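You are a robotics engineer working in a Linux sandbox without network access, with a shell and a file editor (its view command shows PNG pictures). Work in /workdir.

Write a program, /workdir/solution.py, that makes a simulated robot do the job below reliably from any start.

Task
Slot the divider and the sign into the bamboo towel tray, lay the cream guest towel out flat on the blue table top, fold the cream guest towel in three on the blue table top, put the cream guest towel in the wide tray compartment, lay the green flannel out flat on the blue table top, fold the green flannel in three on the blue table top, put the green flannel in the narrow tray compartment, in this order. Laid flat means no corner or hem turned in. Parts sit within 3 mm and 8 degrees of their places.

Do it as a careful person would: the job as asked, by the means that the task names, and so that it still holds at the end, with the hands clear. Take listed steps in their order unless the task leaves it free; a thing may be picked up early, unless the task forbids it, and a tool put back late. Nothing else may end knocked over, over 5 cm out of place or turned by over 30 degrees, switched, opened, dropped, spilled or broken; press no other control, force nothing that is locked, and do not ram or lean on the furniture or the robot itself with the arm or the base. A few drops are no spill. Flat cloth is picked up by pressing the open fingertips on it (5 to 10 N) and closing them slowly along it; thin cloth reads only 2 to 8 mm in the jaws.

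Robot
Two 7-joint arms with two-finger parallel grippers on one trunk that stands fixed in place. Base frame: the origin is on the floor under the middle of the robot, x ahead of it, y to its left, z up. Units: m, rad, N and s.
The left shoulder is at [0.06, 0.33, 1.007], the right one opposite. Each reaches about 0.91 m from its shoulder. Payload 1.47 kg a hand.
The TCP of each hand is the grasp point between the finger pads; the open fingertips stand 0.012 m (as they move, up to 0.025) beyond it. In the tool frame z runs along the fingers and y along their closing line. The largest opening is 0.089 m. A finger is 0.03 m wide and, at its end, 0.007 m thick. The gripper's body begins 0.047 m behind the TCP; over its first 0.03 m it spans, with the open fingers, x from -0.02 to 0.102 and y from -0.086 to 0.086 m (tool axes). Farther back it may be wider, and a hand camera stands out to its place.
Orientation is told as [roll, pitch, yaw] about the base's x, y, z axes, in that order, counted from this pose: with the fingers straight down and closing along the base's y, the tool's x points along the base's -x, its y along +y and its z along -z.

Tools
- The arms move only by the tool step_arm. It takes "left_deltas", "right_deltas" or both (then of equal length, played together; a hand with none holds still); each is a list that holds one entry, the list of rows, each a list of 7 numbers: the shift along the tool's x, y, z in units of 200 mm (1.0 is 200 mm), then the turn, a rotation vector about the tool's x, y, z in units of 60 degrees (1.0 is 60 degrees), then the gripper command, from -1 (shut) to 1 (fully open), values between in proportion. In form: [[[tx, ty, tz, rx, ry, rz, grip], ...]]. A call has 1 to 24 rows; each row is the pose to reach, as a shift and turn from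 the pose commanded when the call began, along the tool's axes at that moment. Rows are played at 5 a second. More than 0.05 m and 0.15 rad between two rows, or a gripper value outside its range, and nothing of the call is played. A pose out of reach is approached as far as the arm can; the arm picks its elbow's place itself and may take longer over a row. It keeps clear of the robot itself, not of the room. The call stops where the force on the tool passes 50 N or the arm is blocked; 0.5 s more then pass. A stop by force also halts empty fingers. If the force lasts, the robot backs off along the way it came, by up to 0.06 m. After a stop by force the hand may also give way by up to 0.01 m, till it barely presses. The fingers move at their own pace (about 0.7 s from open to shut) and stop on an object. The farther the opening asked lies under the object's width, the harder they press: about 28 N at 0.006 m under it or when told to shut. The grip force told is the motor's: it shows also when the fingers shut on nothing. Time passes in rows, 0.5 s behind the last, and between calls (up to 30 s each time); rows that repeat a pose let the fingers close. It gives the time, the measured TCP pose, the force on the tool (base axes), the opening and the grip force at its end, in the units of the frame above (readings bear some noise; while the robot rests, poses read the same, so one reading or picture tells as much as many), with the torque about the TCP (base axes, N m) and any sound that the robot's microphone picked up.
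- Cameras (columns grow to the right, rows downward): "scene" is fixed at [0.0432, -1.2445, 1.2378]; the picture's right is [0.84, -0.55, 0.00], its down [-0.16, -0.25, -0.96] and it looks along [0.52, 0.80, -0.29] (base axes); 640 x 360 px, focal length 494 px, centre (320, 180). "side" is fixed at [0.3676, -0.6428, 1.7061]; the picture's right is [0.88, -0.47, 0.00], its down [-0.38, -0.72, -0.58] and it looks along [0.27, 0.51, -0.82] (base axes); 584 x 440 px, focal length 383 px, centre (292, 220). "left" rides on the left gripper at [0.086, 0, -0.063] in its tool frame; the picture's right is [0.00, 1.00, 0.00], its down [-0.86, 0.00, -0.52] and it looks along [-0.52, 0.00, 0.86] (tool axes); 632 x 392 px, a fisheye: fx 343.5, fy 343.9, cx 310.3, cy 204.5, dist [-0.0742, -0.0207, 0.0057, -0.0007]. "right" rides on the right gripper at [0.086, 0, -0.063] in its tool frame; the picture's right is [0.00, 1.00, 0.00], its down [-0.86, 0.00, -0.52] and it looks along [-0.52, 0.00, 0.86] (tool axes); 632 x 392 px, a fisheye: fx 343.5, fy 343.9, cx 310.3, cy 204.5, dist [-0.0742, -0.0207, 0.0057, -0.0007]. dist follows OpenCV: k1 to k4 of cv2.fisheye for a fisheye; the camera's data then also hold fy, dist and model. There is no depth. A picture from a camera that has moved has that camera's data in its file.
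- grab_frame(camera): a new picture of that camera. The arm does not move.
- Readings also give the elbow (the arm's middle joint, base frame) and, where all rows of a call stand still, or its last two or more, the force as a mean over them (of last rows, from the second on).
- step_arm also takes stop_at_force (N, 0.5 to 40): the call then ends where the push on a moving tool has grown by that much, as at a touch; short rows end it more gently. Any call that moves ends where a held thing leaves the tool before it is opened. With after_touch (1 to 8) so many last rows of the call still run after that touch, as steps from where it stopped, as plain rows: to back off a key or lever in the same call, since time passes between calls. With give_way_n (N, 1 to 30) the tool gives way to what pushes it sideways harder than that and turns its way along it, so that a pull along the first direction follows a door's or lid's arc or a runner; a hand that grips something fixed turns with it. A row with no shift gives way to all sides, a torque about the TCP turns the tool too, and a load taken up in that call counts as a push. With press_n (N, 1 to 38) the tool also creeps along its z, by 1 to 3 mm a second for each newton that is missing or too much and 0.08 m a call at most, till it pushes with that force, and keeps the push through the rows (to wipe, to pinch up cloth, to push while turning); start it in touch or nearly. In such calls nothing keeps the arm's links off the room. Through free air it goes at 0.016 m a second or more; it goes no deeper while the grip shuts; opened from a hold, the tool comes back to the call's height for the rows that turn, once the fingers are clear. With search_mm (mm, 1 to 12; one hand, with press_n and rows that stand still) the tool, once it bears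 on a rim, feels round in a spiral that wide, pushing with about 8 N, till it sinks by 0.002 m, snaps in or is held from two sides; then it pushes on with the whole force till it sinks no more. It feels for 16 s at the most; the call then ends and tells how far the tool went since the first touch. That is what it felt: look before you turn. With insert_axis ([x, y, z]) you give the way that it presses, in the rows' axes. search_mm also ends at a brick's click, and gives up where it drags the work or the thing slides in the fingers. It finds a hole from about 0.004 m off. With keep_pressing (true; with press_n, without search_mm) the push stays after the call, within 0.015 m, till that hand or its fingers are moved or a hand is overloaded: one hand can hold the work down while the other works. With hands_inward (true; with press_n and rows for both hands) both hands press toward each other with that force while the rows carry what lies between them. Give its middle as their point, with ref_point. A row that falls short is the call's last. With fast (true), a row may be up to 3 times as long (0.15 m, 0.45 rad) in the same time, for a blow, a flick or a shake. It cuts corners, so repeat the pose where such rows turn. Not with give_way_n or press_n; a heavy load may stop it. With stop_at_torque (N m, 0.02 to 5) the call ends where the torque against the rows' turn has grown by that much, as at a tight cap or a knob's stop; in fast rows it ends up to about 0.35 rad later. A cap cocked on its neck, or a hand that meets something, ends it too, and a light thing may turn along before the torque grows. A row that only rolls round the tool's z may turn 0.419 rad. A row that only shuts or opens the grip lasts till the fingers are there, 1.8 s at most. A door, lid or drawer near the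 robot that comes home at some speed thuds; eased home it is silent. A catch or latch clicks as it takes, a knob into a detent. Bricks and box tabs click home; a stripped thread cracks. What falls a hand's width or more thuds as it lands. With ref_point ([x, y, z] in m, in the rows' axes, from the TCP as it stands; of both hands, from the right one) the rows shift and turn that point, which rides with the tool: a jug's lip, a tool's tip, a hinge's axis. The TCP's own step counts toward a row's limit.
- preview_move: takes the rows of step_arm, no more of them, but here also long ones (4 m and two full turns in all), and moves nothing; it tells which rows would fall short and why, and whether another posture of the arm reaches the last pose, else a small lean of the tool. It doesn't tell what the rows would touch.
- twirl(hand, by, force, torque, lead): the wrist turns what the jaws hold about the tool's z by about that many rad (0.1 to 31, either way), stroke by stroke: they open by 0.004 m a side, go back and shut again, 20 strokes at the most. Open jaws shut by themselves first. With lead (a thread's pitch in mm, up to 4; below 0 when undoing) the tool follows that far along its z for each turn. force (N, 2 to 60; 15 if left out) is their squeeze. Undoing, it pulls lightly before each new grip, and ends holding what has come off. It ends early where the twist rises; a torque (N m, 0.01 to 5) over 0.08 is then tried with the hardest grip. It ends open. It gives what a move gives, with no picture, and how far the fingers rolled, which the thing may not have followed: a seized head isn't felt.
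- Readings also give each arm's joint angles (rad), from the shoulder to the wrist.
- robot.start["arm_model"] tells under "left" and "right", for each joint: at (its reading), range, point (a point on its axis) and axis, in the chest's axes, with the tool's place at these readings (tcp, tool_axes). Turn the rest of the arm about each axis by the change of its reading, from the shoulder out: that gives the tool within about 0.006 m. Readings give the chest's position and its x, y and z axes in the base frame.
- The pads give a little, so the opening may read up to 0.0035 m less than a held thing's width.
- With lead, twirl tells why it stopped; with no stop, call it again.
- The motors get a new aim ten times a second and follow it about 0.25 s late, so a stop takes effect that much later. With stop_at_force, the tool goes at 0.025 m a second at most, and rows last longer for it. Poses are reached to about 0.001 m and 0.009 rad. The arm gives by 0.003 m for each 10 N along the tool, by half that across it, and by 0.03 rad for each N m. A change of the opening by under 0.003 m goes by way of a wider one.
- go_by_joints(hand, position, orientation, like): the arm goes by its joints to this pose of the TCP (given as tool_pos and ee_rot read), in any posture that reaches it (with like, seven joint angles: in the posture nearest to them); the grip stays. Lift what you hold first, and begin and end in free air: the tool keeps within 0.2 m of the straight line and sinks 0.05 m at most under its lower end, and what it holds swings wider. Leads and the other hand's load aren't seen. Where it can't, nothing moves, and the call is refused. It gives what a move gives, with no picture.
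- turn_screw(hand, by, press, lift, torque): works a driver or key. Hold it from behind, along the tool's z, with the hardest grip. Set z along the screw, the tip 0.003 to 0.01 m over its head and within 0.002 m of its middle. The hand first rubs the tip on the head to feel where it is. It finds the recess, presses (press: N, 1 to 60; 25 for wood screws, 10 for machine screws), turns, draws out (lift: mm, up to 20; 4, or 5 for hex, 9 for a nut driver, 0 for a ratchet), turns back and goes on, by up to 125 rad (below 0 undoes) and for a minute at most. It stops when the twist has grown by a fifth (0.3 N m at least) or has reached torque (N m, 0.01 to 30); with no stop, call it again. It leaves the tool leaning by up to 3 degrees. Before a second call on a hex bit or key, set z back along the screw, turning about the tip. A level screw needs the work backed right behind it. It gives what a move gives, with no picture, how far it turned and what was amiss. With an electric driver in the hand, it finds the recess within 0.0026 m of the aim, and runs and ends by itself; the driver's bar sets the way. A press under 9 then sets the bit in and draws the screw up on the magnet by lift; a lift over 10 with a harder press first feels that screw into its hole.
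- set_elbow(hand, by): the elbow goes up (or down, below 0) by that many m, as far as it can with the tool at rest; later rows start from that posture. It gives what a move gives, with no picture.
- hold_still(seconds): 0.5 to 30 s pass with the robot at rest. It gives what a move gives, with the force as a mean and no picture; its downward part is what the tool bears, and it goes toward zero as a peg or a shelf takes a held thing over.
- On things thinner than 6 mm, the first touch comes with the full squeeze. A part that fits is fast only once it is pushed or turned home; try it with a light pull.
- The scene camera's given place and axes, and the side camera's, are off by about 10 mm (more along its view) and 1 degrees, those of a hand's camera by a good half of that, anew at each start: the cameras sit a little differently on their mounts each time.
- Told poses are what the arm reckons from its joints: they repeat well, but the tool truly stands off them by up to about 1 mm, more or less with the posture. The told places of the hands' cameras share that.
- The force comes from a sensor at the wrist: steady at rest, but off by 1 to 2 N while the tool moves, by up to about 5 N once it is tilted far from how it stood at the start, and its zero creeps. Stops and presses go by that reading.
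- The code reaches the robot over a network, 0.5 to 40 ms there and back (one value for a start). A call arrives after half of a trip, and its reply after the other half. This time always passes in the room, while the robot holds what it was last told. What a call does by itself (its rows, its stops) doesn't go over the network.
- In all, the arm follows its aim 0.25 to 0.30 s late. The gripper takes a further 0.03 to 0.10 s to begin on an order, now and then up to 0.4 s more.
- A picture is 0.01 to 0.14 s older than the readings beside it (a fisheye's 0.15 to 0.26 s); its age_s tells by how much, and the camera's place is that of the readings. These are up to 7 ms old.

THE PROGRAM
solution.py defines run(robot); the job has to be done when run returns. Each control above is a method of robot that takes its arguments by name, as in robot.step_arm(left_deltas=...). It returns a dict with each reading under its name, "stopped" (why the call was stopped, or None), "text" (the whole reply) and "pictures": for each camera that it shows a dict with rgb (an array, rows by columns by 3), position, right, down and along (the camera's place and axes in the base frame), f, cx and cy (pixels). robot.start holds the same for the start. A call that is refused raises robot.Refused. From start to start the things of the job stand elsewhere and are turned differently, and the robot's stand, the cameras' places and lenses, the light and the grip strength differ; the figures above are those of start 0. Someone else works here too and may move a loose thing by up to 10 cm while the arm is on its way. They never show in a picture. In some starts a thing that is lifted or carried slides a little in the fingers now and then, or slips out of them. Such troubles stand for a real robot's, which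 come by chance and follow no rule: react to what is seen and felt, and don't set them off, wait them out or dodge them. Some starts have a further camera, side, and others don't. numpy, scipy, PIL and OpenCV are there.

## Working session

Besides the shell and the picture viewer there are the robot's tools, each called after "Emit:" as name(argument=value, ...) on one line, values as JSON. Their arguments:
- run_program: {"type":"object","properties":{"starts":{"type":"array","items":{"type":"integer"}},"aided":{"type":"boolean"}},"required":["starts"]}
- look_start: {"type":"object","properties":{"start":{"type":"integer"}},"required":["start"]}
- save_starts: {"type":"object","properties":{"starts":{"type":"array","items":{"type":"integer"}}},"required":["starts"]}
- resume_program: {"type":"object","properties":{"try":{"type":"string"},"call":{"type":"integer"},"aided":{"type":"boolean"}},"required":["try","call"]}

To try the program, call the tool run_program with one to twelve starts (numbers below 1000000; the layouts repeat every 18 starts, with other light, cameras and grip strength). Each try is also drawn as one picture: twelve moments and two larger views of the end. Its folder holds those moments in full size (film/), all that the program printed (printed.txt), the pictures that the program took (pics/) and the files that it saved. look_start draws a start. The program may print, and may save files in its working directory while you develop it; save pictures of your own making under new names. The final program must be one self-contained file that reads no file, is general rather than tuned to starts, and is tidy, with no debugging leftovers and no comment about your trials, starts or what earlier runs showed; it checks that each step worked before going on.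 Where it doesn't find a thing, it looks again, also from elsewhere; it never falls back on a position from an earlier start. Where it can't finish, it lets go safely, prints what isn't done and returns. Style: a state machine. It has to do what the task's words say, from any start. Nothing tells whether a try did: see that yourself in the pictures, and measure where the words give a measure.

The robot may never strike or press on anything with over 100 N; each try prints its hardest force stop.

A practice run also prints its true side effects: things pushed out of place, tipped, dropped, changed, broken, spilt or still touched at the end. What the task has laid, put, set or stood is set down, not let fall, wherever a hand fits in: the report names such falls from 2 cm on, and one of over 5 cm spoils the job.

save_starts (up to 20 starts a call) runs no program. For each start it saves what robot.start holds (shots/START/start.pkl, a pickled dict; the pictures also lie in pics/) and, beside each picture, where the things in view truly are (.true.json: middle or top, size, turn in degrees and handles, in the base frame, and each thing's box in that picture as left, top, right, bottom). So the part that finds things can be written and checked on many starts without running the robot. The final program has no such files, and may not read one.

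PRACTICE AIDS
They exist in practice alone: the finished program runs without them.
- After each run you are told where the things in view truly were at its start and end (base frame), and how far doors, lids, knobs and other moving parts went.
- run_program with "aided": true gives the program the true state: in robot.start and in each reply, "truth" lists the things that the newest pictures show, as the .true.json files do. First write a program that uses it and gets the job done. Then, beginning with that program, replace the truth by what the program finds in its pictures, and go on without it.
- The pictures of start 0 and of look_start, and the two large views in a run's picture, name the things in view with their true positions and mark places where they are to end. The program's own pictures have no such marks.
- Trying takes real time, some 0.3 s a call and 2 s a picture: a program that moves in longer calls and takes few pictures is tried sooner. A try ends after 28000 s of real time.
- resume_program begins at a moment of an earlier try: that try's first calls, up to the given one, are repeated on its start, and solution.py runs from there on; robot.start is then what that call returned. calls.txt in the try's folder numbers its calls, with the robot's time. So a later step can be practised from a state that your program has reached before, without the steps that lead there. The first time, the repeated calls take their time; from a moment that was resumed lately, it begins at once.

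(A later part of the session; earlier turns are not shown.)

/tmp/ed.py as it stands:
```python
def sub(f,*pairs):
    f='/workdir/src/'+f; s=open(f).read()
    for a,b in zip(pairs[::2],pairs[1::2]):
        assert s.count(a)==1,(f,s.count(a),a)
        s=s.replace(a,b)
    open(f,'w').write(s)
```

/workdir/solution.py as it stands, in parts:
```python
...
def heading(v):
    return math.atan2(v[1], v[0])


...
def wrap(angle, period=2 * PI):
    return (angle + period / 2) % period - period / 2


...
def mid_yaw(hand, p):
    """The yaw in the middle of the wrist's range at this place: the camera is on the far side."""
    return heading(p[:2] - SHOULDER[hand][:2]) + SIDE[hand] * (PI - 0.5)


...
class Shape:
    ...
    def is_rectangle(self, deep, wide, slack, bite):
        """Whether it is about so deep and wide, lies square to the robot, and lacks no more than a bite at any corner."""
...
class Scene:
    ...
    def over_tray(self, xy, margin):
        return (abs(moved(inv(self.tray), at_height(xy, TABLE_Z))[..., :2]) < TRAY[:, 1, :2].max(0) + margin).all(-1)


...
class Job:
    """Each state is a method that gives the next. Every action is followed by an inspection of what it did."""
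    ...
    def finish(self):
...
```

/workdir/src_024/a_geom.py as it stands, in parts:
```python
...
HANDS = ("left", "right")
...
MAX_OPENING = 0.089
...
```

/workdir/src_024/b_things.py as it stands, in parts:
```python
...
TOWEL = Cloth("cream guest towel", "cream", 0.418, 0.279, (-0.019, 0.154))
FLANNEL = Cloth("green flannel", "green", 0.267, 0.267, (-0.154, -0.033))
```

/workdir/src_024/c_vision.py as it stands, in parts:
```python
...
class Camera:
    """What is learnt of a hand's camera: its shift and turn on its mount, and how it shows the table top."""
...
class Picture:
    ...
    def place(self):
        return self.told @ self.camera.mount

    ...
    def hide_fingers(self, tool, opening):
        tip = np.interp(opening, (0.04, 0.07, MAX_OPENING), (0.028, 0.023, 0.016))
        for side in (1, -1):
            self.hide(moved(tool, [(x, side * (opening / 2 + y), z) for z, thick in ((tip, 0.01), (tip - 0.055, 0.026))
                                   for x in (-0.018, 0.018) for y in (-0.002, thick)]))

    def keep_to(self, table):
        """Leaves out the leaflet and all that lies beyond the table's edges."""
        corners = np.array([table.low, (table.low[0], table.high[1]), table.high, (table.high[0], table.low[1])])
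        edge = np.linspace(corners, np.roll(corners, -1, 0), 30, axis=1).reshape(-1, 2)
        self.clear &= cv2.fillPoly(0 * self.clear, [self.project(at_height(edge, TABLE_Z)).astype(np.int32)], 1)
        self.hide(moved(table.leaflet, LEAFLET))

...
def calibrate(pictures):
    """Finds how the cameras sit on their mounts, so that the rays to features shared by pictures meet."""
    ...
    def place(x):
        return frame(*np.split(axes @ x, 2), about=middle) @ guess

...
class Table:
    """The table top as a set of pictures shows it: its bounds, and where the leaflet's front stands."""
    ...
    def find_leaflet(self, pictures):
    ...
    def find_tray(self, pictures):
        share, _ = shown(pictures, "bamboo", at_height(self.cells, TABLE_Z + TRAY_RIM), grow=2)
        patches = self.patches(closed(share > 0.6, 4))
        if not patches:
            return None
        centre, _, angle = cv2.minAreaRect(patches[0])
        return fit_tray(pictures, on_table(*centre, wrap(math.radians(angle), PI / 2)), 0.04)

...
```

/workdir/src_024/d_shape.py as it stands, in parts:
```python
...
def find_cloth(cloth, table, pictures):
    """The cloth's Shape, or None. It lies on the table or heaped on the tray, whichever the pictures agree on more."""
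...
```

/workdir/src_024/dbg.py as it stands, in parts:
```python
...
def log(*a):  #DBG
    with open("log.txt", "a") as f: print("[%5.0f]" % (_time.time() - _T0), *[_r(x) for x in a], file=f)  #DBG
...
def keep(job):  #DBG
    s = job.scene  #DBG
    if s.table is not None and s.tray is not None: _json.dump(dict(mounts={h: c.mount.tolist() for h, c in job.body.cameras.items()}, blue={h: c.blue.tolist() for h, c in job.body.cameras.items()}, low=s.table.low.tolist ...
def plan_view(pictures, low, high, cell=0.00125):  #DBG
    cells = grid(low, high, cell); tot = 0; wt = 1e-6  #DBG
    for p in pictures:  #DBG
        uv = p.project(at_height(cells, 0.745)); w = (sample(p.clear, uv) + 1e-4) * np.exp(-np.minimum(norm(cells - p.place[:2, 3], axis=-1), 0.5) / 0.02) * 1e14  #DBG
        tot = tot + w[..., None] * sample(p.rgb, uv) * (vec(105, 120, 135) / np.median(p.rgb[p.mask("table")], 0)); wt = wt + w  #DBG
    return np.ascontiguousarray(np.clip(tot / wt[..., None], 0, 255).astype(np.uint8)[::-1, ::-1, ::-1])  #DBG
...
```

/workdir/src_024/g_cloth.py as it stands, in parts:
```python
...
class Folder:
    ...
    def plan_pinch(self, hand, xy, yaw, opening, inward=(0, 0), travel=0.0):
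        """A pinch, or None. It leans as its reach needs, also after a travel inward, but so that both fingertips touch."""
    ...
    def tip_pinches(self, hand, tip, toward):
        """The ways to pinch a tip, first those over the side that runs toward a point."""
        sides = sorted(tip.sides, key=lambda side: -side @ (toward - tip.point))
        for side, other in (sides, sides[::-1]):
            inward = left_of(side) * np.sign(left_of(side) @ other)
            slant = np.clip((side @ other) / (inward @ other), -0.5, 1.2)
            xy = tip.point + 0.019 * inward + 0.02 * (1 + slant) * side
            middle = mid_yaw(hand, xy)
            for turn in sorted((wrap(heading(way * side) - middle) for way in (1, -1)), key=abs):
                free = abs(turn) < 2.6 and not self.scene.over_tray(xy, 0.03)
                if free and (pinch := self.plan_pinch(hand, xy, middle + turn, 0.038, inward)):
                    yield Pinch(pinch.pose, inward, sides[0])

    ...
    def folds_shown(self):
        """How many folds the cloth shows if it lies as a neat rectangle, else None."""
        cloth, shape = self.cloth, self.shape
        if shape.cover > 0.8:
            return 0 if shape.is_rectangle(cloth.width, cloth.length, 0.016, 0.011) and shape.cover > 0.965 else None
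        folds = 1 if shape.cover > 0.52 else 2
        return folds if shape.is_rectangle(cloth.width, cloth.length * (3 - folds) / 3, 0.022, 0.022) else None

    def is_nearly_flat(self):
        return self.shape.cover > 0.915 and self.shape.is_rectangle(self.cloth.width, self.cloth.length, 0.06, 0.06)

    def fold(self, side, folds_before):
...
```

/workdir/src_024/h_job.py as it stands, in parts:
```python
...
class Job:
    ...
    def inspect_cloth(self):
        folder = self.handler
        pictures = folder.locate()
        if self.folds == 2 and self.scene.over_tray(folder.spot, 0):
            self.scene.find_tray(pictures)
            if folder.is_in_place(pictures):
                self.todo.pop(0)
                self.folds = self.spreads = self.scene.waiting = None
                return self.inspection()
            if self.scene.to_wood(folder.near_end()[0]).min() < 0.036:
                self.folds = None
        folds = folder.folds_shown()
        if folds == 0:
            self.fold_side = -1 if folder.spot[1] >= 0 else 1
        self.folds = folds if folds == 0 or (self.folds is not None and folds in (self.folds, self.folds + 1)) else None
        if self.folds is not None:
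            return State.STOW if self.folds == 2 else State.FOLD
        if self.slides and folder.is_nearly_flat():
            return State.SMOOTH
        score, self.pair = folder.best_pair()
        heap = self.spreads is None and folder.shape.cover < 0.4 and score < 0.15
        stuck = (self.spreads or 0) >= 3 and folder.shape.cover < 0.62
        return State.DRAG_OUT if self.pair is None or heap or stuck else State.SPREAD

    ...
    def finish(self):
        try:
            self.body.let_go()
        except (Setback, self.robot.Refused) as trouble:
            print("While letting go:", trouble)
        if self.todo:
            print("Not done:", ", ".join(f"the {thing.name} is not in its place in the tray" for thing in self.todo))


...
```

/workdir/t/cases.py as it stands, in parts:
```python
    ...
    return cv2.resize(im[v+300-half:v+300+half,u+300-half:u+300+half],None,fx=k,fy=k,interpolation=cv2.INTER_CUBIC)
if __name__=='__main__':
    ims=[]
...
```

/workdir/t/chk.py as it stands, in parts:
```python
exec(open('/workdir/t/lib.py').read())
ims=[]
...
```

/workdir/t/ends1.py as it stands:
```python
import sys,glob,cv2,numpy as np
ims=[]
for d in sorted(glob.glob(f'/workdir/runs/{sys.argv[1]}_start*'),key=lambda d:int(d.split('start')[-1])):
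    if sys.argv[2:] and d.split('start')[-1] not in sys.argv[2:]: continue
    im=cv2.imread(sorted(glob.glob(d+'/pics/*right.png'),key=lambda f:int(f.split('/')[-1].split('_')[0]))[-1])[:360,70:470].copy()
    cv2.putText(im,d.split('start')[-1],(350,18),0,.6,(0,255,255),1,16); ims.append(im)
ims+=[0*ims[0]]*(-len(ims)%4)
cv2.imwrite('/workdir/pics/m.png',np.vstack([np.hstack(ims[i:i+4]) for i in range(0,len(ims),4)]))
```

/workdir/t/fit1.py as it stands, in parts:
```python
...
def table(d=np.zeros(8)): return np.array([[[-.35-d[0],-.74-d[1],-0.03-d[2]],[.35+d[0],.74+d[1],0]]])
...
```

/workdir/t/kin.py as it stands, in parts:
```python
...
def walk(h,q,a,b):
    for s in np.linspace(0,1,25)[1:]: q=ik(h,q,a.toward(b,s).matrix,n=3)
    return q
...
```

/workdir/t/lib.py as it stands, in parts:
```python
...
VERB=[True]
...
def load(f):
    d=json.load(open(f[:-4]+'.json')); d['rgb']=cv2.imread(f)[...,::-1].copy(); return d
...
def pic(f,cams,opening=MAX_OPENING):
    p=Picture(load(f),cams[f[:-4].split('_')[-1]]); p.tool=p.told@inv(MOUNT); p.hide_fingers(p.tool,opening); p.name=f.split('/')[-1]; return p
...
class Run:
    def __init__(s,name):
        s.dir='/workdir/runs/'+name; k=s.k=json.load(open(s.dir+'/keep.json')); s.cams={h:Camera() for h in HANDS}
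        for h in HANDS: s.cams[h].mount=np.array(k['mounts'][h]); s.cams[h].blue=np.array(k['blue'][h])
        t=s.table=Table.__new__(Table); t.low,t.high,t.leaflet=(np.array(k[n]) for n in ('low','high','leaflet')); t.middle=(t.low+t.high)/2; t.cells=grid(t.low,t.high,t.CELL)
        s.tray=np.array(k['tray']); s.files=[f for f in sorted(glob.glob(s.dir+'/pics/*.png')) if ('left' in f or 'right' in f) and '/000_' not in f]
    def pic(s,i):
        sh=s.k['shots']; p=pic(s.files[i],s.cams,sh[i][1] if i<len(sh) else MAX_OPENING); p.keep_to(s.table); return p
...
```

```bash
cd /workdir && cat > t/flat.py <<'E'
import sys,glob,cv2,json,numpy as np
ims=[]
for d in sorted(glob.glob(f'/workdir/runs/{sys.argv[1]}_start*')):
    print(d[-3:],np.round(json.load(open(d+'/keep.json'))['low'][0],3),end='; ')
    for l in open(d+'/log.txt'):
        l=l[8:]
        if l.startswith('OBS'): obs=l.split()[1:3]
        if l.startswith('STATE FOLD') and float(obs[1])>.9:
            im=cv2.imread(d+'/o%02d.jpg'%int(obs[0])); cv2.putText(im,d[-3:]+':'+obs[0],(4,22),0,.8,(0,255,255),1,16); ims.append(cv2.resize(im,(270,216),interpolation=cv2.INTER_AREA))
while len(ims)%6: ims.append(0*ims[0])
cv2.imwrite('/workdir/pics/m.png',np.vstack([np.hstack(ims[i:i+6]) for i in range(0,len(ims),6)]))
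E
python3 t/flat.py 024
```

```text
212 0.365; 213 0.215; 214 0.36; 215 0.26; 216 0.415; 217 0.31; 218 0.36; 219 0.31; 220 0.36; 221 0.36; 222 0.215; 223 0.215; 
```

View /workdir/pics/m.png

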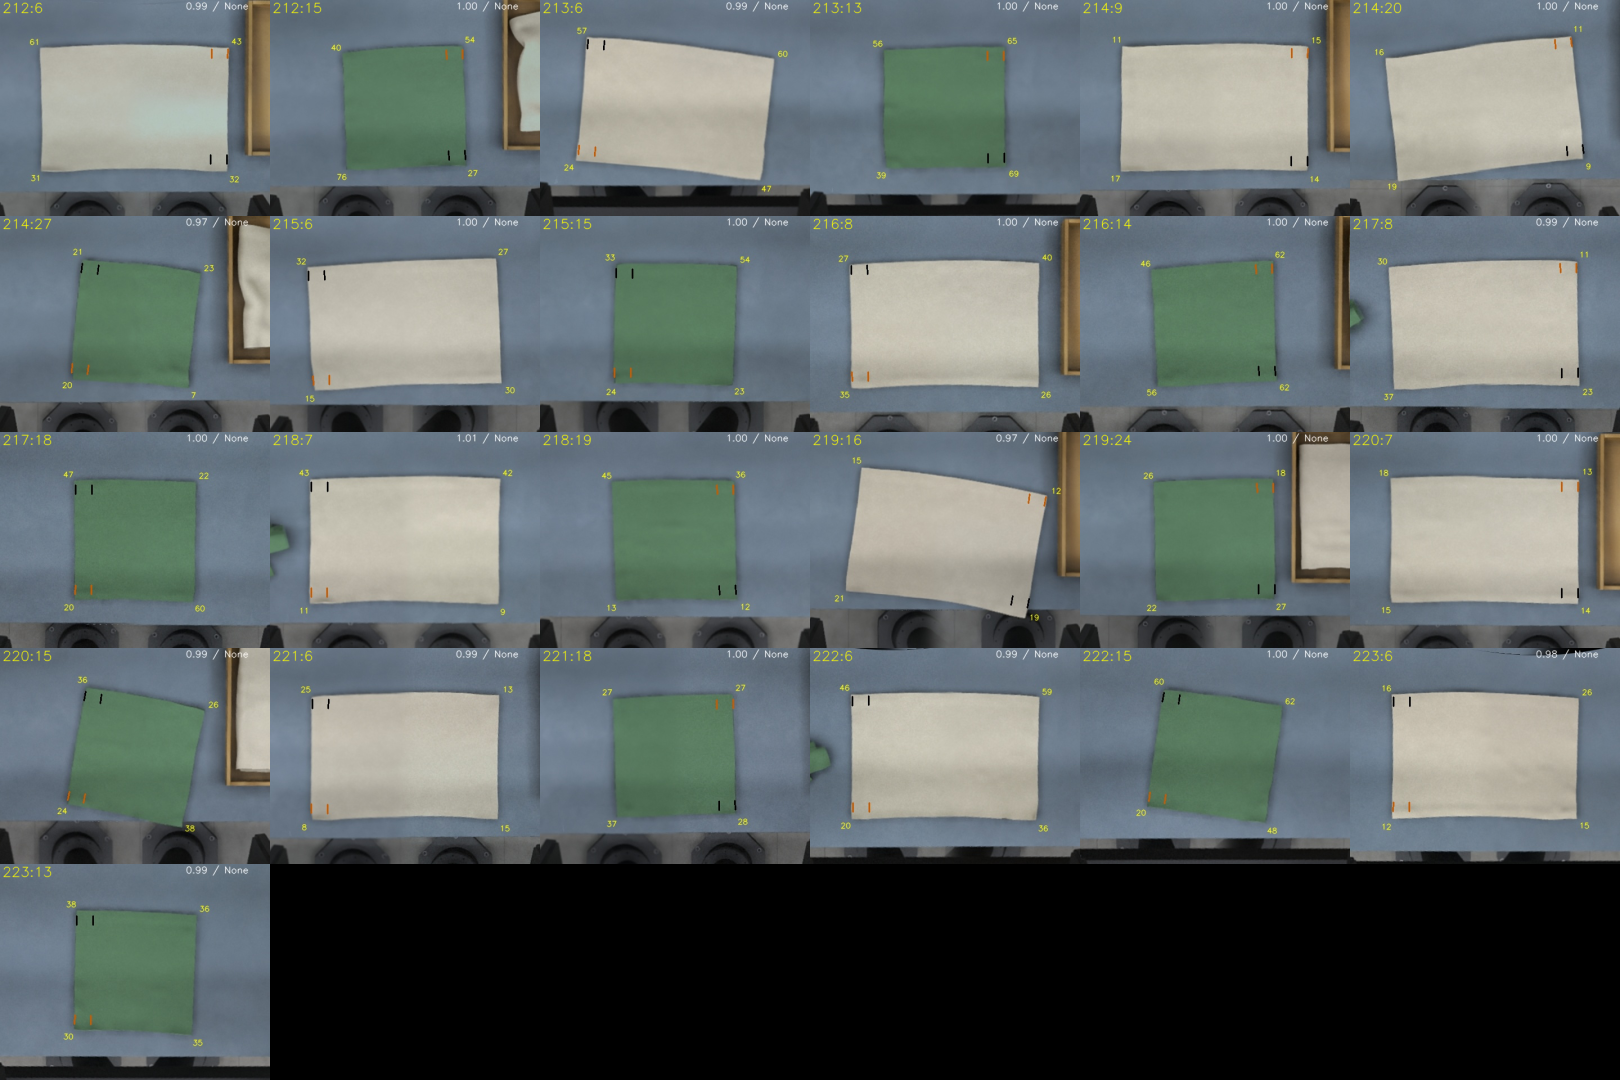

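```bash
cd /workdir && python3 - <<'E'
import sys; sys.path.insert(0,'t')
from ed import sub
sub('g_cloth.py',
'''            middle = mid_yaw(hand, xy)
            for turn in sorted((wrap(heading(way * side) - middle) for way in (1, -1)), key=abs):
                free = abs(turn) < 2.6 and not self.scene.over_tray(xy, 0.03)
                if free and (pinch := self.plan_pinch(hand, xy, middle + turn, 0.038, inward)):
''','''            if self.scene.over_tray(xy + np.outer((-0.02, 0.02), inward), 0.028).any():
                continue
            middle = mid_yaw(hand, xy)
            for turn in sorted((wrap(heading(way * side) - middle) for way in (1, -1)), key=abs):
                if abs(turn) < 2.6 and (pinch := self.plan_pinch(hand, xy, middle + turn, 0.038, inward)):
''',
'''            return 0 if shape.is_rectangle(cloth.width, cloth.length, 0.016, 0.011) and shape.cover > 0.965 else None
''','''            return 0 if self.is_laid_out(cover=0.965, slack=0.016, bite=0.011) else None
''',
'''    def is_nearly_flat(self):
        return self.shape.cover > 0.915 and self.shape.is_rectangle(self.cloth.width, self.cloth.length, 0.06, 0.06)
''','''    def is_laid_out(self, cover, slack, bite):
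        """Whether the cloth lies wholly on the table top and shows its full size, within these bounds."""
        return (self.shape.cover > cover and self.shape.outline[:, 0].min() > self.scene.table.low[0] + 0.012
                and self.shape.is_rectangle(self.cloth.width, self.cloth.length, slack, bite))
''')
sub('h_job.py','folder.is_nearly_flat()','folder.is_laid_out(cover=0.915, slack=0.06, bite=0.06)',
'''            print("Not done:", ", ".join(f"the {thing.name} is not in its place in the tray" for thing in self.todo))
''','''            print("Not done:", ", ".join(f"{step} the {thing.name}" for thing in self.todo for step in self.steps_left(thing)))

    def steps_left(self, thing):
        if isinstance(thing, Part):
            return ["slot in"]
        done = 0 if thing is not self.todo[0] or self.folds is None else 1 + (self.folds == 2)
        return ["lay out", "fold", "put away"][done:]
''')
E
grep -rn "is_nearly_flat" src; cp -r src src_025; ./final.sh; python3 -m pyflakes solution.py 2>&1 | head; grep -n -i -E "log\(|truth|DBG|open\(|imwrite|practice|trial|start [0-9]|\bst\(|show\(|peek|snap" solution.py; python3 - <<'E'
import ast,re,collections
src=open('/workdir/solution.py').read(); t=ast.parse(src)
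words=collections.Counter(re.findall(r'[A-Za-z_]\w*',src))
for n in ast.walk(t):
    if isinstance(n,(ast.FunctionDef,ast.ClassDef)) and words[n.name]<2 and n.name.upper() not in words: print('unused def',n.name)
    if isinstance(n,ast.alias) and words[(n.asname or n.name).split('.')[-1]]<2: print('unused import',n.name)
    if isinstance(n,ast.FunctionDef):
        st={x.id for x in ast.walk(n) if isinstance(x,ast.Name) and isinstance(x.ctx,ast.Store)}|{a.arg for a in n.args.args}
        ld={x.id for x in ast.walk(n) if isinstance(x,ast.Name) and isinstance(x.ctx,ast.Load)}
        if st-ld-{'_','self'}: print('unused var',n.name,st-ld-{'_','self'})
S={x.attr for x in ast.walk(t) if isinstance(x,ast.Attribute) and isinstance(x.ctx,ast.Store)}; L={x.attr for x in ast.walk(t) if isinstance(x,ast.Attribute) and isinstance(x.ctx,ast.Load)}
print('attrs',S-L); print('consts',[w for w,c in words.items() if w.isupper() and c==1]); print(max(map(len,src.splitlines())))
import builtins
defined={x.id for x in ast.walk(t) if isinstance(x,ast.Name) and isinstance(x.ctx,ast.Store)}|{a.arg for a in ast.walk(t) if isinstance(a,ast.arg)}|{n.name for n in ast.walk(t) if isinstance(n,(ast.FunctionDef,ast.ClassDef,ast.ExceptHandler))}|{(n.asname or n.name) for n in ast.walk(t) if isinstance(n,ast.alias)}|set(dir(builtins))
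print('undefined',{x.id for x in ast.walk(t) if isinstance(x,ast.Name)}-defined)
E
```

```text
1683 solution.py
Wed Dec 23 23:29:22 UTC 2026
python3.13: No module named pyflakes
265:    red, green, blue = np.moveaxis(np.log(cv2.GaussianBlur(rgb.astype(np.float32), (0, 0), 0.9) + 4), -1, 0)
attrs set()
consts ['MORPH_ELLIPSE', 'MORPH_CLOSE', 'RETR_EXTERNAL', 'CHAIN_APPROX_NONE', 'INTER_LINEAR', 'COLOR_RGB2GRAY']
141
undefined set()
```

```bash
cd /workdir && python3 - <<'E'
import solution as s
j=s.Job.__new__(s.Job); j.body=type('B',(),{'let_go':lambda self:None})()
for todo,f in (([s.SIGN,s.TOWEL,s.FLANNEL],None),([s.TOWEL,s.FLANNEL],1),([s.FLANNEL],2),([],None)):
    j.todo,j.folds=todo,f; j.finish()
E
```

```text
Not done: slot in the sign, lay out the cream guest towel, fold the cream guest towel, put away the cream guest towel, lay out the green flannel, fold the green flannel, put away the green flannel
Not done: fold the cream guest towel, put away the cream guest towel, lay out the green flannel, fold the green flannel, put away the green flannel
Not done: put away the green flannel
```

Emit:
run_program(starts=[400,401,402,403,404,405,406,407,408,409,410,411])

```text
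start 400: the program ran to its end; ended at 537 s after 347 calls; force stops 0; side effects: none; picture: runs/025_start400/film.png
truly, at the start (base frame, m): dark divider middle [0.664, 0.041, 0.762], turned -34.0 degrees; towel sign middle [0.774, 0.266, 0.78], turned -98.0 degrees; cream guest towel middle [0.758, 0.444, 0.764], its own corners [[0.755, 0.529, 0.743], [0.694, 0.444, 0.743], [0.72, 0.303, 0.743], [0.751, 0.519, 0.801]], 23% lying open; blue table top top [0.72, 0.0, 0.74], turned -90.0 degrees; wide tray compartment top [0.615, -0.308, 0.746], turned -90.0 degrees; green flannel middle [0.528, 0.38, 0.762], its own corners [[0.571, 0.373, 0.744], [0.543, 0.286, 0.744], [0.474, 0.288, 0.747], [0.6, 0.448, 0.751]], 28% lying open; narrow tray compartment top [0.615, -0.469, 0.746], turned -90.0 degrees; bamboo towel tray middle [0.629, -0.375, 0.76], turned -90.0 degrees
truly, at the end (base frame, m): dark divider middle [0.61, -0.401, 0.768], turned -91.0 degrees; towel sign middle [0.792, -0.321, 0.786], turned -91.0 degrees; cream guest towel middle [0.609, -0.31, 0.755], its own corners [[0.749, -0.388, 0.757], [0.474, -0.364, 0.768], [0.475, -0.244, 0.757], [0.752, -0.265, 0.754]], 34% lying open; blue table top top [0.72, 0.0, 0.74], turned -90.0 degrees; wide tray compartment top [0.611, -0.308, 0.746], turned -90.0 degrees; green flannel middle [0.614, -0.467, 0.76], its own corners [[0.489, -0.515, 0.765], [0.489, -0.483, 0.762], [0.746, -0.477, 0.773], [0.744, -0.494, 0.776]], 31% lying open; narrow tray compartment top [0.61, -0.469, 0.746], turned -90.0 degrees; bamboo towel tray middle [0.624, -0.375, 0.76], turned -90.0 degrees

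start 401: the program ran to its end; ended at 715 s after 448 calls; force stops 0; side effects: none; picture: runs/025_start401/film.png
truly, at the start (base frame, m): dark divider middle [0.642, -0.082, 0.762], turned 113.0 degrees; towel sign middle [0.76, 0.096, 0.78], turned -70.0 degrees; cream guest towel middle [0.715, 0.302, 0.763], its own corners [[0.718, 0.383, 0.743], [0.647, 0.305, 0.743], [0.66, 0.165, 0.743], [0.717, 0.385, 0.78]], 23% lying open; blue table top top [0.72, -0.1, 0.74], turned -90.0 degrees; wide tray compartment top [0.615, -0.408, 0.746], turned -90.0 degrees; green flannel middle [0.517, 0.293, 0.761], its own corners [[0.564, 0.287, 0.744], [0.537, 0.199, 0.743], [0.465, 0.202, 0.747], [0.583, 0.358, 0.751]], 30% lying open; narrow tray compartment top [0.615, -0.569, 0.746], turned -90.0 degrees; bamboo towel tray middle [0.629, -0.475, 0.76], turned -90.0 degrees
truly, at the end (base frame, m): dark divider middle [0.613, -0.502, 0.768], turned 90.0 degrees; towel sign middle [0.793, -0.421, 0.786], turned -89.0 degrees; cream guest towel middle [0.611, -0.41, 0.755], its own corners [[0.755, -0.486, 0.761], [0.478, -0.473, 0.768], [0.475, -0.343, 0.755], [0.748, -0.358, 0.756]], 35% lying open; blue table top top [0.72, -0.1, 0.74], turned -90.0 degrees; wide tray compartment top [0.613, -0.408, 0.746], turned -90.0 degrees; green flannel middle [0.617, -0.573, 0.755], its own corners [[0.753, -0.618, 0.762], [0.486, -0.61, 0.759], [0.484, -0.534, 0.756], [0.751, -0.543, 0.755]], 35% lying open; narrow tray compartment top [0.613, -0.569, 0.746], turned -90.0 degrees; bamboo towel tray middle [0.627, -0.476, 0.76], turned -90.0 degrees; towel tray leaflet middle [0.958, -0.096, 0.873], turned -90.0 degrees

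start 402: the program ran to its end; ended at 472 s after 302 calls; force stops 0; side effects: none; picture: runs/025_start402/film.png
truly, at the start (base frame, m): dark divider middle [0.493, -0.42, 0.762], turned -51.0 degrees; towel sign middle [0.571, -0.18, 0.78], turned -72.0 degrees; cream guest towel middle [0.571, 0.1, 0.763], its own corners [[0.569, 0.171, 0.743], [0.505, 0.091, 0.743], [0.546, -0.045, 0.743], [0.555, 0.177, 0.788]], 23% lying open; blue table top top [0.57, -0.35, 0.74], turned -90.0 degrees; wide tray compartment top [0.465, -0.658, 0.746], turned -90.0 degrees; green flannel middle [0.384, -0.011, 0.761], its own corners [[0.426, -0.021, 0.744], [0.391, -0.107, 0.744], [0.322, -0.093, 0.747], [0.463, 0.048, 0.752]], 29% lying open; narrow tray compartment top [0.465, -0.819, 0.746], turned -90.0 degrees; bamboo towel tray middle [0.479, -0.725, 0.76], turned -90.0 degrees; towel tray leaflet middle [0.79, -0.423, 0.873], turned -88.0 degrees
truly, at the end (base frame, m): dark divider middle [0.459, -0.751, 0.768], turned -90.0 degrees; towel sign middle [0.641, -0.671, 0.786], turned -91.0 degrees; cream guest towel middle [0.458, -0.657, 0.757], its own corners [[0.593, -0.71, 0.763], [0.322, -0.708, 0.755], [0.321, -0.6, 0.76], [0.585, -0.586, 0.758]], 33% lying open; blue table top top [0.57, -0.35, 0.74], turned -90.0 degrees; wide tray compartment top [0.46, -0.658, 0.746], turned -90.0 degrees; green flannel middle [0.467, -0.814, 0.756], its own corners [[0.6, -0.856, 0.775], [0.598, -0.787, 0.758], [0.339, -0.785, 0.75], [0.34, -0.851, 0.762]], 34% lying open; narrow tray compartment top [0.46, -0.819, 0.746], turned -90.0 degrees; bamboo towel tray middle [0.474, -0.725, 0.76], turned -90.0 degrees; towel tray leaflet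 middle [0.79, -0.423, 0.873], turned -88.0 degrees

start 403: the program ran to its end; ended at 555 s after 355 calls; force stops 0; side effects: none; picture: runs/025_start403/film.png
truly, at the start (base frame, m): dark divider middle [0.531, -0.156, 0.762], turned 56.0 degrees; towel sign middle [0.55, 0.047, 0.78], turned -78.0 degrees; cream guest towel middle [0.591, 0.301, 0.764], its own corners [[0.583, 0.375, 0.743], [0.522, 0.29, 0.743], [0.571, 0.156, 0.743], [0.57, 0.379, 0.794]], 23% lying open; blue table top top [0.57, -0.15, 0.74], turned -90.0 degrees; wide tray compartment top [0.465, -0.458, 0.746], turned -90.0 degrees; green flannel middle [0.364, 0.265, 0.761], its own corners [[0.408, 0.265, 0.744], [0.39, 0.174, 0.743], [0.323, 0.17, 0.747], [0.426, 0.34, 0.751]], 29% lying open; narrow tray compartment top [0.465, -0.619, 0.746], turned -90.0 degrees; bamboo towel tray middle [0.479, -0.525, 0.76], turned -90.0 degrees; towel tray leaflet middle [0.81, -0.131, 0.873], turned -89.0 degrees
truly, at the end (base frame, m): dark divider middle [0.461, -0.551, 0.768], turned 90.0 degrees; towel sign middle [0.643, -0.469, 0.786], turned -89.0 degrees; cream guest towel middle [0.457, -0.45, 0.759], its own corners [[0.59, -0.411, 0.764], [0.328, -0.417, 0.767], [0.333, -0.53, 0.766], [0.605, -0.513, 0.749]], 32% lying open; blue table top top [0.57, -0.15, 0.74], turned -90.0 degrees; wide tray compartment top [0.461, -0.457, 0.746], turned -90.0 degrees; green flannel middle [0.465, -0.615, 0.756], its own corners [[0.599, -0.661, 0.767], [0.599, -0.597, 0.755], [0.337, -0.576, 0.757], [0.335, -0.647, 0.767]], 33% lying open; narrow tray compartment top [0.462, -0.618, 0.746], turned -90.0 degrees; bamboo towel tray middle [0.475,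 -0.525, 0.76], turned -90.0 degrees; towel tray leaflet middle [0.81, -0.131, 0.873], turned -89.0 degrees

start 404: the program ran to its end; ended at 464 s after 300 calls; force stops 0; side effects: none; picture: runs/025_start404/film.png
truly, at the start (base frame, m): dark divider middle [0.734, -0.227, 0.762], turned 144.0 degrees; towel sign middle [0.8, 0.011, 0.78], turned -72.0 degrees; cream guest towel middle [0.755, 0.244, 0.763], its own corners [[0.761, 0.328, 0.743], [0.688, 0.252, 0.743], [0.706, 0.107, 0.743], [0.764, 0.324, 0.788]], 23% lying open; blue table top top [0.72, -0.2, 0.74], turned -90.0 degrees; wide tray compartment top [0.615, -0.508, 0.746], turned -90.0 degrees; green flannel middle [0.526, 0.2, 0.762], its own corners [[0.565, 0.203, 0.743], [0.561, 0.104, 0.75], [0.495, 0.1, 0.748], [0.568, 0.295, 0.751]], 32% lying open; narrow tray compartment top [0.615, -0.669, 0.746], turned -90.0 degrees; bamboo towel tray middle [0.629, -0.575, 0.76], turned -90.0 degrees
truly, at the end (base frame, m): dark divider middle [0.611, -0.603, 0.768], turned 90.0 degrees; towel sign middle [0.792, -0.523, 0.786], turned -90.0 degrees; cream guest towel middle [0.614, -0.517, 0.757], its own corners [[0.483, -0.567, 0.768], [0.75, -0.561, 0.762], [0.755, -0.442, 0.758], [0.479, -0.451, 0.769]], 33% lying open; blue table top top [0.72, -0.2, 0.74], turned -90.0 degrees; wide tray compartment top [0.612, -0.51, 0.746], turned -90.0 degrees; green flannel middle [0.617, -0.672, 0.755], its own corners [[0.751, -0.65, 0.756], [0.751, -0.716, 0.765], [0.486, -0.705, 0.764], [0.484, -0.637, 0.755]], 36% lying open; narrow tray compartment top [0.611, -0.671, 0.746], turned -90.0 degrees; bamboo towel tray middle [0.625, -0.577, 0.76], turned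 -90.0 degrees; towel tray leaflet middle [0.956, -0.303, 0.873], turned -88.0 degrees

start 405: the program ran to its end; ended at 713 s after 472 calls; force stops 0; side effects: none; picture: runs/025_start405/film.png
truly, at the start (base frame, m): dark divider middle [0.6, -0.108, 0.762], turned -104.0 degrees; towel sign middle [0.647, 0.072, 0.78], turned -100.0 degrees; cream guest towel middle [0.77, 0.352, 0.763], its own corners [[0.769, 0.432, 0.743], [0.7, 0.353, 0.743], [0.719, 0.216, 0.743], [0.77, 0.436, 0.786]], 23% lying open; blue table top top [0.72, -0.1, 0.74], turned -90.0 degrees; wide tray compartment top [0.615, -0.408, 0.746], turned -90.0 degrees; green flannel middle [0.53, 0.282, 0.763], its own corners [[0.569, 0.263, 0.747], [0.509, 0.189, 0.745], [0.453, 0.213, 0.746], [0.622, 0.321, 0.754]], 29% lying open; narrow tray compartment top [0.615, -0.569, 0.746], turned -90.0 degrees
truly, at the end (base frame, m): dark divider middle [0.608, -0.5, 0.768], turned -90.0 degrees; towel sign middle [0.79, -0.419, 0.786], turned -90.0 degrees; cream guest towel middle [0.613, -0.404, 0.757], its own corners [[0.751, -0.476, 0.762], [0.475, -0.47, 0.765], [0.473, -0.347, 0.757], [0.746, -0.352, 0.765]], 34% lying open; blue table top top [0.72, -0.1, 0.74], turned -90.0 degrees; wide tray compartment top [0.609, -0.407, 0.746], turned -90.0 degrees; green flannel middle [0.613, -0.562, 0.756], its own corners [[0.744, -0.611, 0.767], [0.48, -0.587, 0.762], [0.488, -0.524, 0.758], [0.748, -0.54, 0.758]], 34% lying open; narrow tray compartment top [0.609, -0.568, 0.746], turned -90.0 degrees; bamboo towel tray middle [0.623, -0.475, 0.76], turned -90.0 degrees; towel tray leaflet middle [0.959, -0.1, 0.873], turned -90.0 degrees
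SLOT_IN: stopped in row 9 (right hand): the held thing left the tool; the commanded pose is now the measured one
STAND_UP: the fingers met the divider too early
SPREAD: a pinch missed the cream guest towel
DRAG_OUT: a pinch missed the green flannel

start 406: the program ran to its end; ended at 603 s after 393 calls; force stops 0; side effects: none; picture: runs/025_start406/film.png
truly, at the start (base frame, m): dark divider middle [0.767, 0.015, 0.762], turned 172.0 degrees; towel sign middle [0.66, 0.179, 0.78], turned -103.0 degrees; cream guest towel middle [0.745, 0.445, 0.764], its own corners [[0.743, 0.52, 0.743], [0.678, 0.439, 0.743], [0.71, 0.304, 0.743], [0.736, 0.524, 0.795]], 22% lying open; blue table top top [0.72, 0.0, 0.74], turned -90.0 degrees; wide tray compartment top [0.615, -0.308, 0.746], turned -90.0 degrees; green flannel middle [0.53, 0.342, 0.763], its own corners [[0.571, 0.337, 0.746], [0.542, 0.247, 0.746], [0.487, 0.25, 0.746], [0.605, 0.404, 0.754]], 28% lying open; narrow tray compartment top [0.615, -0.469, 0.746], turned -90.0 degrees; bamboo towel tray middle [0.629, -0.375, 0.76], turned -90.0 degrees
truly, at the end (base frame, m): dark divider middle [0.608, -0.4, 0.768], turned -90.0 degrees; towel sign middle [0.789, -0.319, 0.786], turned -90.0 degrees; cream guest towel middle [0.609, -0.305, 0.758], its own corners [[0.482, -0.258, 0.768], [0.747, -0.258, 0.759], [0.752, -0.378, 0.755], [0.478, -0.373, 0.766]], 33% lying open; blue table top top [0.72, 0.0, 0.74], turned -90.0 degrees; wide tray compartment top [0.609, -0.307, 0.746], turned -90.0 degrees; green flannel middle [0.609, -0.468, 0.755], its own corners [[0.741, -0.508, 0.757], [0.478, -0.501, 0.756], [0.484, -0.422, 0.768], [0.75, -0.44, 0.762]],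 34% lying open; narrow tray compartment top [0.608, -0.468, 0.746], turned -90.0 degrees; bamboo towel tray middle [0.623, -0.374, 0.76], turned -90.0 degrees

start 407: the program ran to its end; ended at 715 s after 438 calls; force stops 0; side effects: none; picture: runs/025_start407/film.png
truly, at the start (base frame, m): dark divider middle [0.552, -0.02, 0.762], turned 20.0 degrees; towel sign middle [0.574, 0.202, 0.78], turned -59.0 degrees; cream guest towel middle [0.615, 0.402, 0.763], its own corners [[0.618, 0.483, 0.743], [0.547, 0.405, 0.743], [0.56, 0.265, 0.743], [0.617, 0.485, 0.78]], 23% lying open; blue table top top [0.62, 0.0, 0.74], turned -90.0 degrees; wide tray compartment top [0.515, -0.308, 0.746], turned -90.0 degrees; green flannel middle [0.407, 0.434, 0.763], its own corners [[0.451, 0.443, 0.746], [0.446, 0.347, 0.746], [0.384, 0.33, 0.746], [0.453, 0.518, 0.752]], 30% lying open; narrow tray compartment top [0.515, -0.469, 0.746], turned -90.0 degrees; bamboo towel tray middle [0.529, -0.375, 0.76], turned -90.0 degrees; towel tray leaflet middle [0.829, 0.05, 0.873], turned -98.0 degrees
truly, at the end (base frame, m): dark divider middle [0.512, -0.401, 0.768], turned -90.0 degrees; towel sign middle [0.694, -0.322, 0.786], turned -90.0 degrees; cream guest towel middle [0.512, -0.31, 0.755], its own corners [[0.654, -0.379, 0.771], [0.376, -0.369, 0.766], [0.373, -0.247, 0.758], [0.646, -0.253, 0.757]], 35% lying open; blue table top top [0.62, 0.0, 0.74], turned -90.0 degrees; wide tray compartment top [0.513, -0.308, 0.746], turned -90.0 degrees; green flannel middle [0.512, -0.469, 0.755], its own corners [[0.645, -0.507, 0.773], [0.641, -0.434, 0.758], [0.384, -0.437, 0.757], [0.386, -0.515, 0.766]], 34% lying open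; narrow tray compartment top [0.512, -0.469, 0.746], turned -90.0 degrees; bamboo towel tray middle [0.527, -0.376, 0.76], turned -90.0 degrees; towel tray leaflet middle [0.829, 0.05, 0.873], turned -98.0 degrees

start 408: the program ran to its end; ended at 489 s after 314 calls; force stops 0; side effects: none; picture: runs/025_start408/film.png
truly, at the start (base frame, m): dark divider middle [0.613, -0.244, 0.762], turned -145.0 degrees; towel sign middle [0.69, 0.005, 0.78], turned -105.0 degrees; cream guest towel middle [0.665, 0.202, 0.763], its own corners [[0.668, 0.283, 0.743], [0.597, 0.205, 0.743], [0.61, 0.065, 0.743], [0.667, 0.285, 0.78]], 23% lying open; blue table top top [0.67, -0.2, 0.74], turned -90.0 degrees; wide tray compartment top [0.565, -0.508, 0.746], turned -90.0 degrees; green flannel middle [0.487, 0.152, 0.763], its own corners [[0.524, 0.133, 0.745], [0.467, 0.056, 0.748], [0.415, 0.081, 0.747], [0.577, 0.188, 0.757]], 28% lying open; narrow tray compartment top [0.565, -0.669, 0.746], turned -90.0 degrees
truly, at the end (base frame, m): dark divider middle [0.563, -0.601, 0.768], turned 90.0 degrees; towel sign middle [0.744, -0.521, 0.786], turned -90.0 degrees; cream guest towel middle [0.566, -0.505, 0.758], its own corners [[0.703, -0.584, 0.756], [0.443, -0.569, 0.757], [0.431, -0.443, 0.767], [0.696, -0.468, 0.769]], 32% lying open; blue table top top [0.67, -0.2, 0.74], turned -90.0 degrees; wide tray compartment top [0.564, -0.508, 0.746], turned -90.0 degrees; green flannel middle [0.568, -0.666, 0.756], its own corners [[0.44, -0.708, 0.758], [0.701, -0.697, 0.76], [0.706, -0.633, 0.767], [0.439, -0.635, 0.773]], 34% lying open; narrow tray compartment top [0.563, -0.669, 0.746], turned -90.0 degrees; bamboo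 towel tray middle [0.577, -0.575, 0.76], turned -90.0 degrees; towel tray leaflet middle [0.901, -0.291, 0.873], turned -93.0 degrees

start 409: the program ran to its end; ended at 910 s after 575 calls; force stops 0; side effects: none; picture: runs/025_start409/film.png
truly, at the start (base frame, m): dark divider middle [0.659, -0.044, 0.762], turned -152.0 degrees; towel sign middle [0.699, 0.207, 0.78], turned -65.0 degrees; cream guest towel middle [0.734, 0.464, 0.762], its own corners [[0.739, 0.556, 0.75], [0.667, 0.474, 0.743], [0.679, 0.326, 0.743], [0.739, 0.546, 0.79]], 24% lying open; blue table top top [0.72, 0.0, 0.74], turned -90.0 degrees; wide tray compartment top [0.615, -0.308, 0.746], turned -90.0 degrees; green flannel middle [0.511, 0.313, 0.762], its own corners [[0.547, 0.307, 0.743], [0.51, 0.22, 0.746], [0.457, 0.223, 0.747], [0.586, 0.388, 0.745]], 26% lying open; narrow tray compartment top [0.615, -0.469, 0.746], turned -90.0 degrees; bamboo towel tray middle [0.629, -0.375, 0.76], turned -90.0 degrees
truly, at the end (base frame, m): dark divider middle [0.613, -0.401, 0.768], turned 90.0 degrees; towel sign middle [0.794, -0.321, 0.786], turned -90.0 degrees; cream guest towel middle [0.613, -0.311, 0.757], its own corners [[0.48, -0.256, 0.754], [0.751, -0.256, 0.757], [0.757, -0.375, 0.776], [0.485, -0.371, 0.778]], 33% lying open; blue table top top [0.72, 0.0, 0.74], turned -90.0 degrees; wide tray compartment top [0.613, -0.308, 0.746], turned -90.0 degrees; green flannel middle [0.617, -0.466, 0.755], its own corners [[0.484, -0.505, 0.759], [0.751, -0.496, 0.758], [0.755, -0.425, 0.768], [0.488, -0.433, 0.77]], 35% lying open; narrow tray compartment top [0.613, -0.469, 0.746], turned -90.0 degrees; bamboo towel tray middle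 [0.627, -0.375, 0.76], turned -90.0 degrees; towel tray leaflet middle [0.916, 0.05, 0.873], turned -83.0 degrees
INSPECT_CLOTH: it found no way there; nothing moved

start 410: the program ran to its end; ended at 488 s after 321 calls; force stops 0; side effects: none; picture: runs/025_start410/film.png
truly, at the start (base frame, m): dark divider middle [0.668, -0.01, 0.762], turned 169.0 degrees; towel sign middle [0.749, 0.261, 0.78], turned -119.0 degrees; cream guest towel middle [0.715, 0.402, 0.763], its own corners [[0.718, 0.483, 0.743], [0.647, 0.405, 0.743], [0.66, 0.265, 0.743], [0.717, 0.485, 0.78]], 23% lying open; blue table top top [0.72, 0.0, 0.74], turned -90.0 degrees; wide tray compartment top [0.615, -0.308, 0.746], turned -90.0 degrees; green flannel middle [0.462, 0.371, 0.761], its own corners [[0.509, 0.357, 0.744], [0.466, 0.275, 0.743], [0.39, 0.292, 0.747], [0.539, 0.424, 0.749]], 30% lying open; narrow tray compartment top [0.615, -0.469, 0.746], turned -90.0 degrees; bamboo towel tray middle [0.629, -0.375, 0.76], turned -90.0 degrees
truly, at the end (base frame, m): dark divider middle [0.611, -0.401, 0.768], turned 90.0 degrees; towel sign middle [0.792, -0.321, 0.786], turned -90.0 degrees; cream guest towel middle [0.619, -0.295, 0.758], its own corners [[0.482, -0.36, 0.753], [0.75, -0.365, 0.765], [0.751, -0.247, 0.767], [0.482, -0.249, 0.755]], 33% lying open; blue table top top [0.72, 0.0, 0.74], turned -90.0 degrees; wide tray compartment top [0.611, -0.308, 0.746], turned -90.0 degrees; green flannel middle [0.612, -0.474, 0.755], its own corners [[0.485, -0.522, 0.767], [0.48, -0.444, 0.756], [0.746, -0.442, 0.758], [0.75, -0.508, 0.77]], 36% lying open; narrow tray compartment top [0.61, -0.469, 0.746], turned -90.0 degrees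; bamboo towel tray middle [0.625, -0.375, 0.76], turned -90.0 degrees; towel tray leaflet middle [0.907, 0.024, 0.873], turned -90.0 degrees

start 411: the program ran to its end; ended at 558 s after 371 calls; force stops 0; side effects: none; picture: runs/025_start411/film.png
truly, at the start (base frame, m): dark divider middle [0.62, -0.193, 0.762], turned -160.0 degrees; towel sign middle [0.519, -0.09, 0.78], turned -92.0 degrees; cream guest towel middle [0.576, 0.246, 0.764], its own corners [[0.579, 0.322, 0.743], [0.507, 0.244, 0.743], [0.537, 0.104, 0.743], [0.569, 0.327, 0.794]], 23% lying open; blue table top top [0.57, -0.2, 0.74], turned -90.0 degrees; wide tray compartment top [0.465, -0.508, 0.746], turned -90.0 degrees; green flannel middle [0.383, 0.206, 0.763], its own corners [[0.425, 0.2, 0.745], [0.397, 0.111, 0.745], [0.331, 0.116, 0.747], [0.454, 0.271, 0.751]], 29% lying open; narrow tray compartment top [0.465, -0.669, 0.746], turned -90.0 degrees; bamboo towel tray middle [0.479, -0.575, 0.76], turned -90.0 degrees; towel tray leaflet middle [0.803, -0.211, 0.873], turned -93.0 degrees
truly, at the end (base frame, m): dark divider middle [0.463, -0.601, 0.768], turned 90.0 degrees; towel sign middle [0.644, -0.52, 0.786], turned -90.0 degrees; cream guest towel middle [0.456, -0.521, 0.756], its own corners [[0.59, -0.583, 0.756], [0.316, -0.564, 0.755], [0.322, -0.449, 0.77], [0.595, -0.455, 0.774]], 34% lying open; blue table top top [0.57, -0.2, 0.74], turned -90.0 degrees; wide tray compartment top [0.463, -0.508, 0.746], turned -90.0 degrees; green flannel middle [0.464, -0.673, 0.755], its own corners [[0.341, -0.631, 0.769], [0.335, -0.705, 0.759], [0.595, -0.712, 0.756], [0.607, -0.645, 0.766]], 34% lying open; narrow tray compartment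 top [0.463, -0.669, 0.746], turned -90.0 degrees; bamboo towel tray middle [0.477, -0.576, 0.76], turned -90.0 degrees; towel tray leaflet middle [0.803, -0.211, 0.873], turned -93.0 degrees
SLOT_IN: stopped in row 14 (right hand): the held thing left the tool; the commanded pose is now the measured one
FOLD: stopped in row 3 (left hand): the held thing left the tool; the commanded pose is now the measured one
```

```bash
cd /workdir; cat > t/clean.py <<'E'
# rebuilds keep.json-like data for runs of the clean build; lists each look-around's cloth covers
exec(open('/workdir/t/lib.py').read())
VERB[0]=False
from multiprocessing import Pool
def files(d): return [f for f in sorted(glob.glob(d+'/pics/*.png'),key=lambda f:int(f.split('/')[-1].split('_')[0])) if ('left' in f or 'right' in f) and '/000_' not in f]
def build(d):
    F=files(d); cams={h:Camera() for h in HANDS}; P=[pic(f,cams) for f in F[:12]]; calibrate(P); t=Table(P); t.find_leaflet(P)
    obs=[]; i=12; H=[f[:-4].split('_')[-1] for f in F]
    while i+3<len(F):
        if H[i:i+4]!=['left','right']*2: i+=1; continue
        P=[pic(f,cams,0.04) for f in F[i:i+4]]
        for p in P: p.hide_fingers(p.tool,MAX_OPENING); p.hide_fingers(p.tool,0.06); p.hide_fingers(p.tool,0.028); p.keep_to(t)
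        mid=np.mean([p.place[:2,3] for p in P],0); S=[s for s in (find_cloth(c,t,P) for c in (TOWEL,FLANNEL)) if s]
        if S:
            s=min(S,key=lambda s:norm(s.centre-mid))
            if norm(s.centre-mid)<0.2:
                im=plan_view(P,s.centre-(0.24,0.3),s.centre+(0.24,0.3)); cv2.imwrite(d+'/o%02d.jpg'%(len(obs)+1),im)
                obs.append(dict(name=s.cloth.colour,shot=i+4,cover=s.cover,y=s.centre[1]-t.middle[1]))
        i+=4
    json.dump(dict(mounts={h:c.mount.tolist() for h,c in cams.items()},blue={h:c.blue.tolist() for h,c in cams.items()},low=t.low.tolist(),high=t.high.tolist(),leaflet=t.leaflet.tolist(),tray=t.find_tray(P).tolist(),shots=[],obs=obs),open(d+'/keep.json','w'))
    return d[-3:]+' '+' '.join('%s%d:%.2f'%(o['name'][0].upper() if o['y']<-0.25 else o['name'][0],n+1,o['cover']) for n,o in enumerate(obs)).replace('0.','.')
if __name__=='__main__':
    with Pool(2) as p:
        for l in p.map(build,[d for d in sorted(glob.glob(f'/workdir/runs/{sys.argv[1]}_start*')) if not sys.argv[2:] or d[-3:] in sys.argv[2:]],1): print(l)
E
time python3 t/clean.py 025; python3 t/ends1.py 025
```

```text
400 g1:.27 g2:.29 c3:.22 c4:.39 c5:.84 c6:.97 c7:1.00 c8:.68 c9:.33 C10:.32 g11:.30 g12:.48 g13:.53 g14:.53 g15:1.00 g16:.65 g17:.31 G18:.26 C19:.33
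401 g1:.28 g2:.29 c3:.22 c4:.46 c5:.51 c6:.51 c7:.52 c8:.50 c9:.45 c10:.45 c11:.45 c12:.45 c13:.87 c14:1.00 c15:.68 c16:.33 C17:.32 g18:.29 g19:.57 g20:.67 g21:1.00 g22:.66 g23:.33 G24:.30 C25:.32
402 g1:.27 g2:.27 c3:.23 c4:.41 c5:.57 c6:.98 c7:.67 c8:.34 C9:.30 g10:.27 g11:.61 g12:1.00 g13:.70 g14:.36 C15:.32 C16:.30
403 g1:.27 g2:.24 c3:.22 c4:.48 c5:.52 c6:.87 c7:.87 c8:.99 c9:.65 c10:.31 C11:.30 g12:.24 g13:.56 g14:.73 g15:1.00 g16:.67 g17:.33 G18:.26 C19:.30
404 g1:.31 g2:.25 c3:.22 c4:.36 c5:.91 c6:1.00 c7:.65 c8:.31 C9:.29 g10:.25 g11:.39 g12:.77 g13:1.00 g14:.68 g15:.33 C16:.32 C17:.30
405 g1:.27 g2:.31 c3:.22 c4:.43 c5:.67 c6:.89 c7:.90 c8:.93 c9:.99 c10:.68 c11:.33 C12:.33 g13:.31 g14:.31 g15:.43 g16:.53 g17:.91 g18:1.00 g19:.66 g20:.33 G21:.28 C22:.33
406 g1:.26 g2:.29 c3:.22 c4:.47 c5:.43 c6:.69 c7:.82 c8:.89 c9:.99 c10:.65 c11:.33 C12:.31 g13:.29 g14:.54 g15:.62 g16:.99 g17:.67 g18:.32 G19:.31 C20:.30
407 g1:.28 g2:.25 c3:.22 c4:.37 c5:.38 c6:.37 c7:.57 c8:.36 c9:.59 c10:.84 c11:.85 c12:.84 c13:.84 c14:.85 c15:1.00 c16:.69 c17:.34 C18:.33 g19:.25 g20:.55 g21:.75 g22:1.01 g23:.71 g24:.36 G25:.31 C26:.33
408 g1:.26 g2:.30 c3:.22 c4:.43 c5:.59 c6:.76 c7:.77 c8:.99 c9:.67 c10:.33 C11:.30 g12:.30 g13:.50 g14:.98 g15:.65 g16:.32 C17:.31 C18:.31
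409 g1:.24 g2:.26 c3:.23 c4:.47 c5:.51 c6:.49 c7:.50 c8:.31 c9:.39 c10:.59 c11:.66 c12:.57 c13:.40 c14:.43 c15:.42 c16:.42 c17:.44 c18:.47 c19:.52 c20:.55 c21:.98 c22:1.00 c23:.68 c24:.34 C25:.31 g26:.26 g27:.46 g28:.61 g29:1.00 g30:.66 g31:.32 G32:.31 C33:.32
410 c1:.23 g2:.29 g3:.33 c4:.22 c5:.46 c6:.71 c7:1.00 c8:.67 c9:.33 C10:.31 g11:.33 g12:.54 g13:.69 g14:1.01 g15:.71 g16:.35 G17:.32 C18:.32
411 g1:.26 g2:.26 c3:.22 c4:.41 c5:.86 c6:.98 c7:.98 c8:1.00 c9:.68 c10:.32 C11:.31 g12:.26 g13:.46 g14:.47 g15:.97 g16:.99 g17:.66 g18:.31 C19:.32 C20:.29
real	1m24.533s
user	2m35.798s
sys	0m3.662s
```

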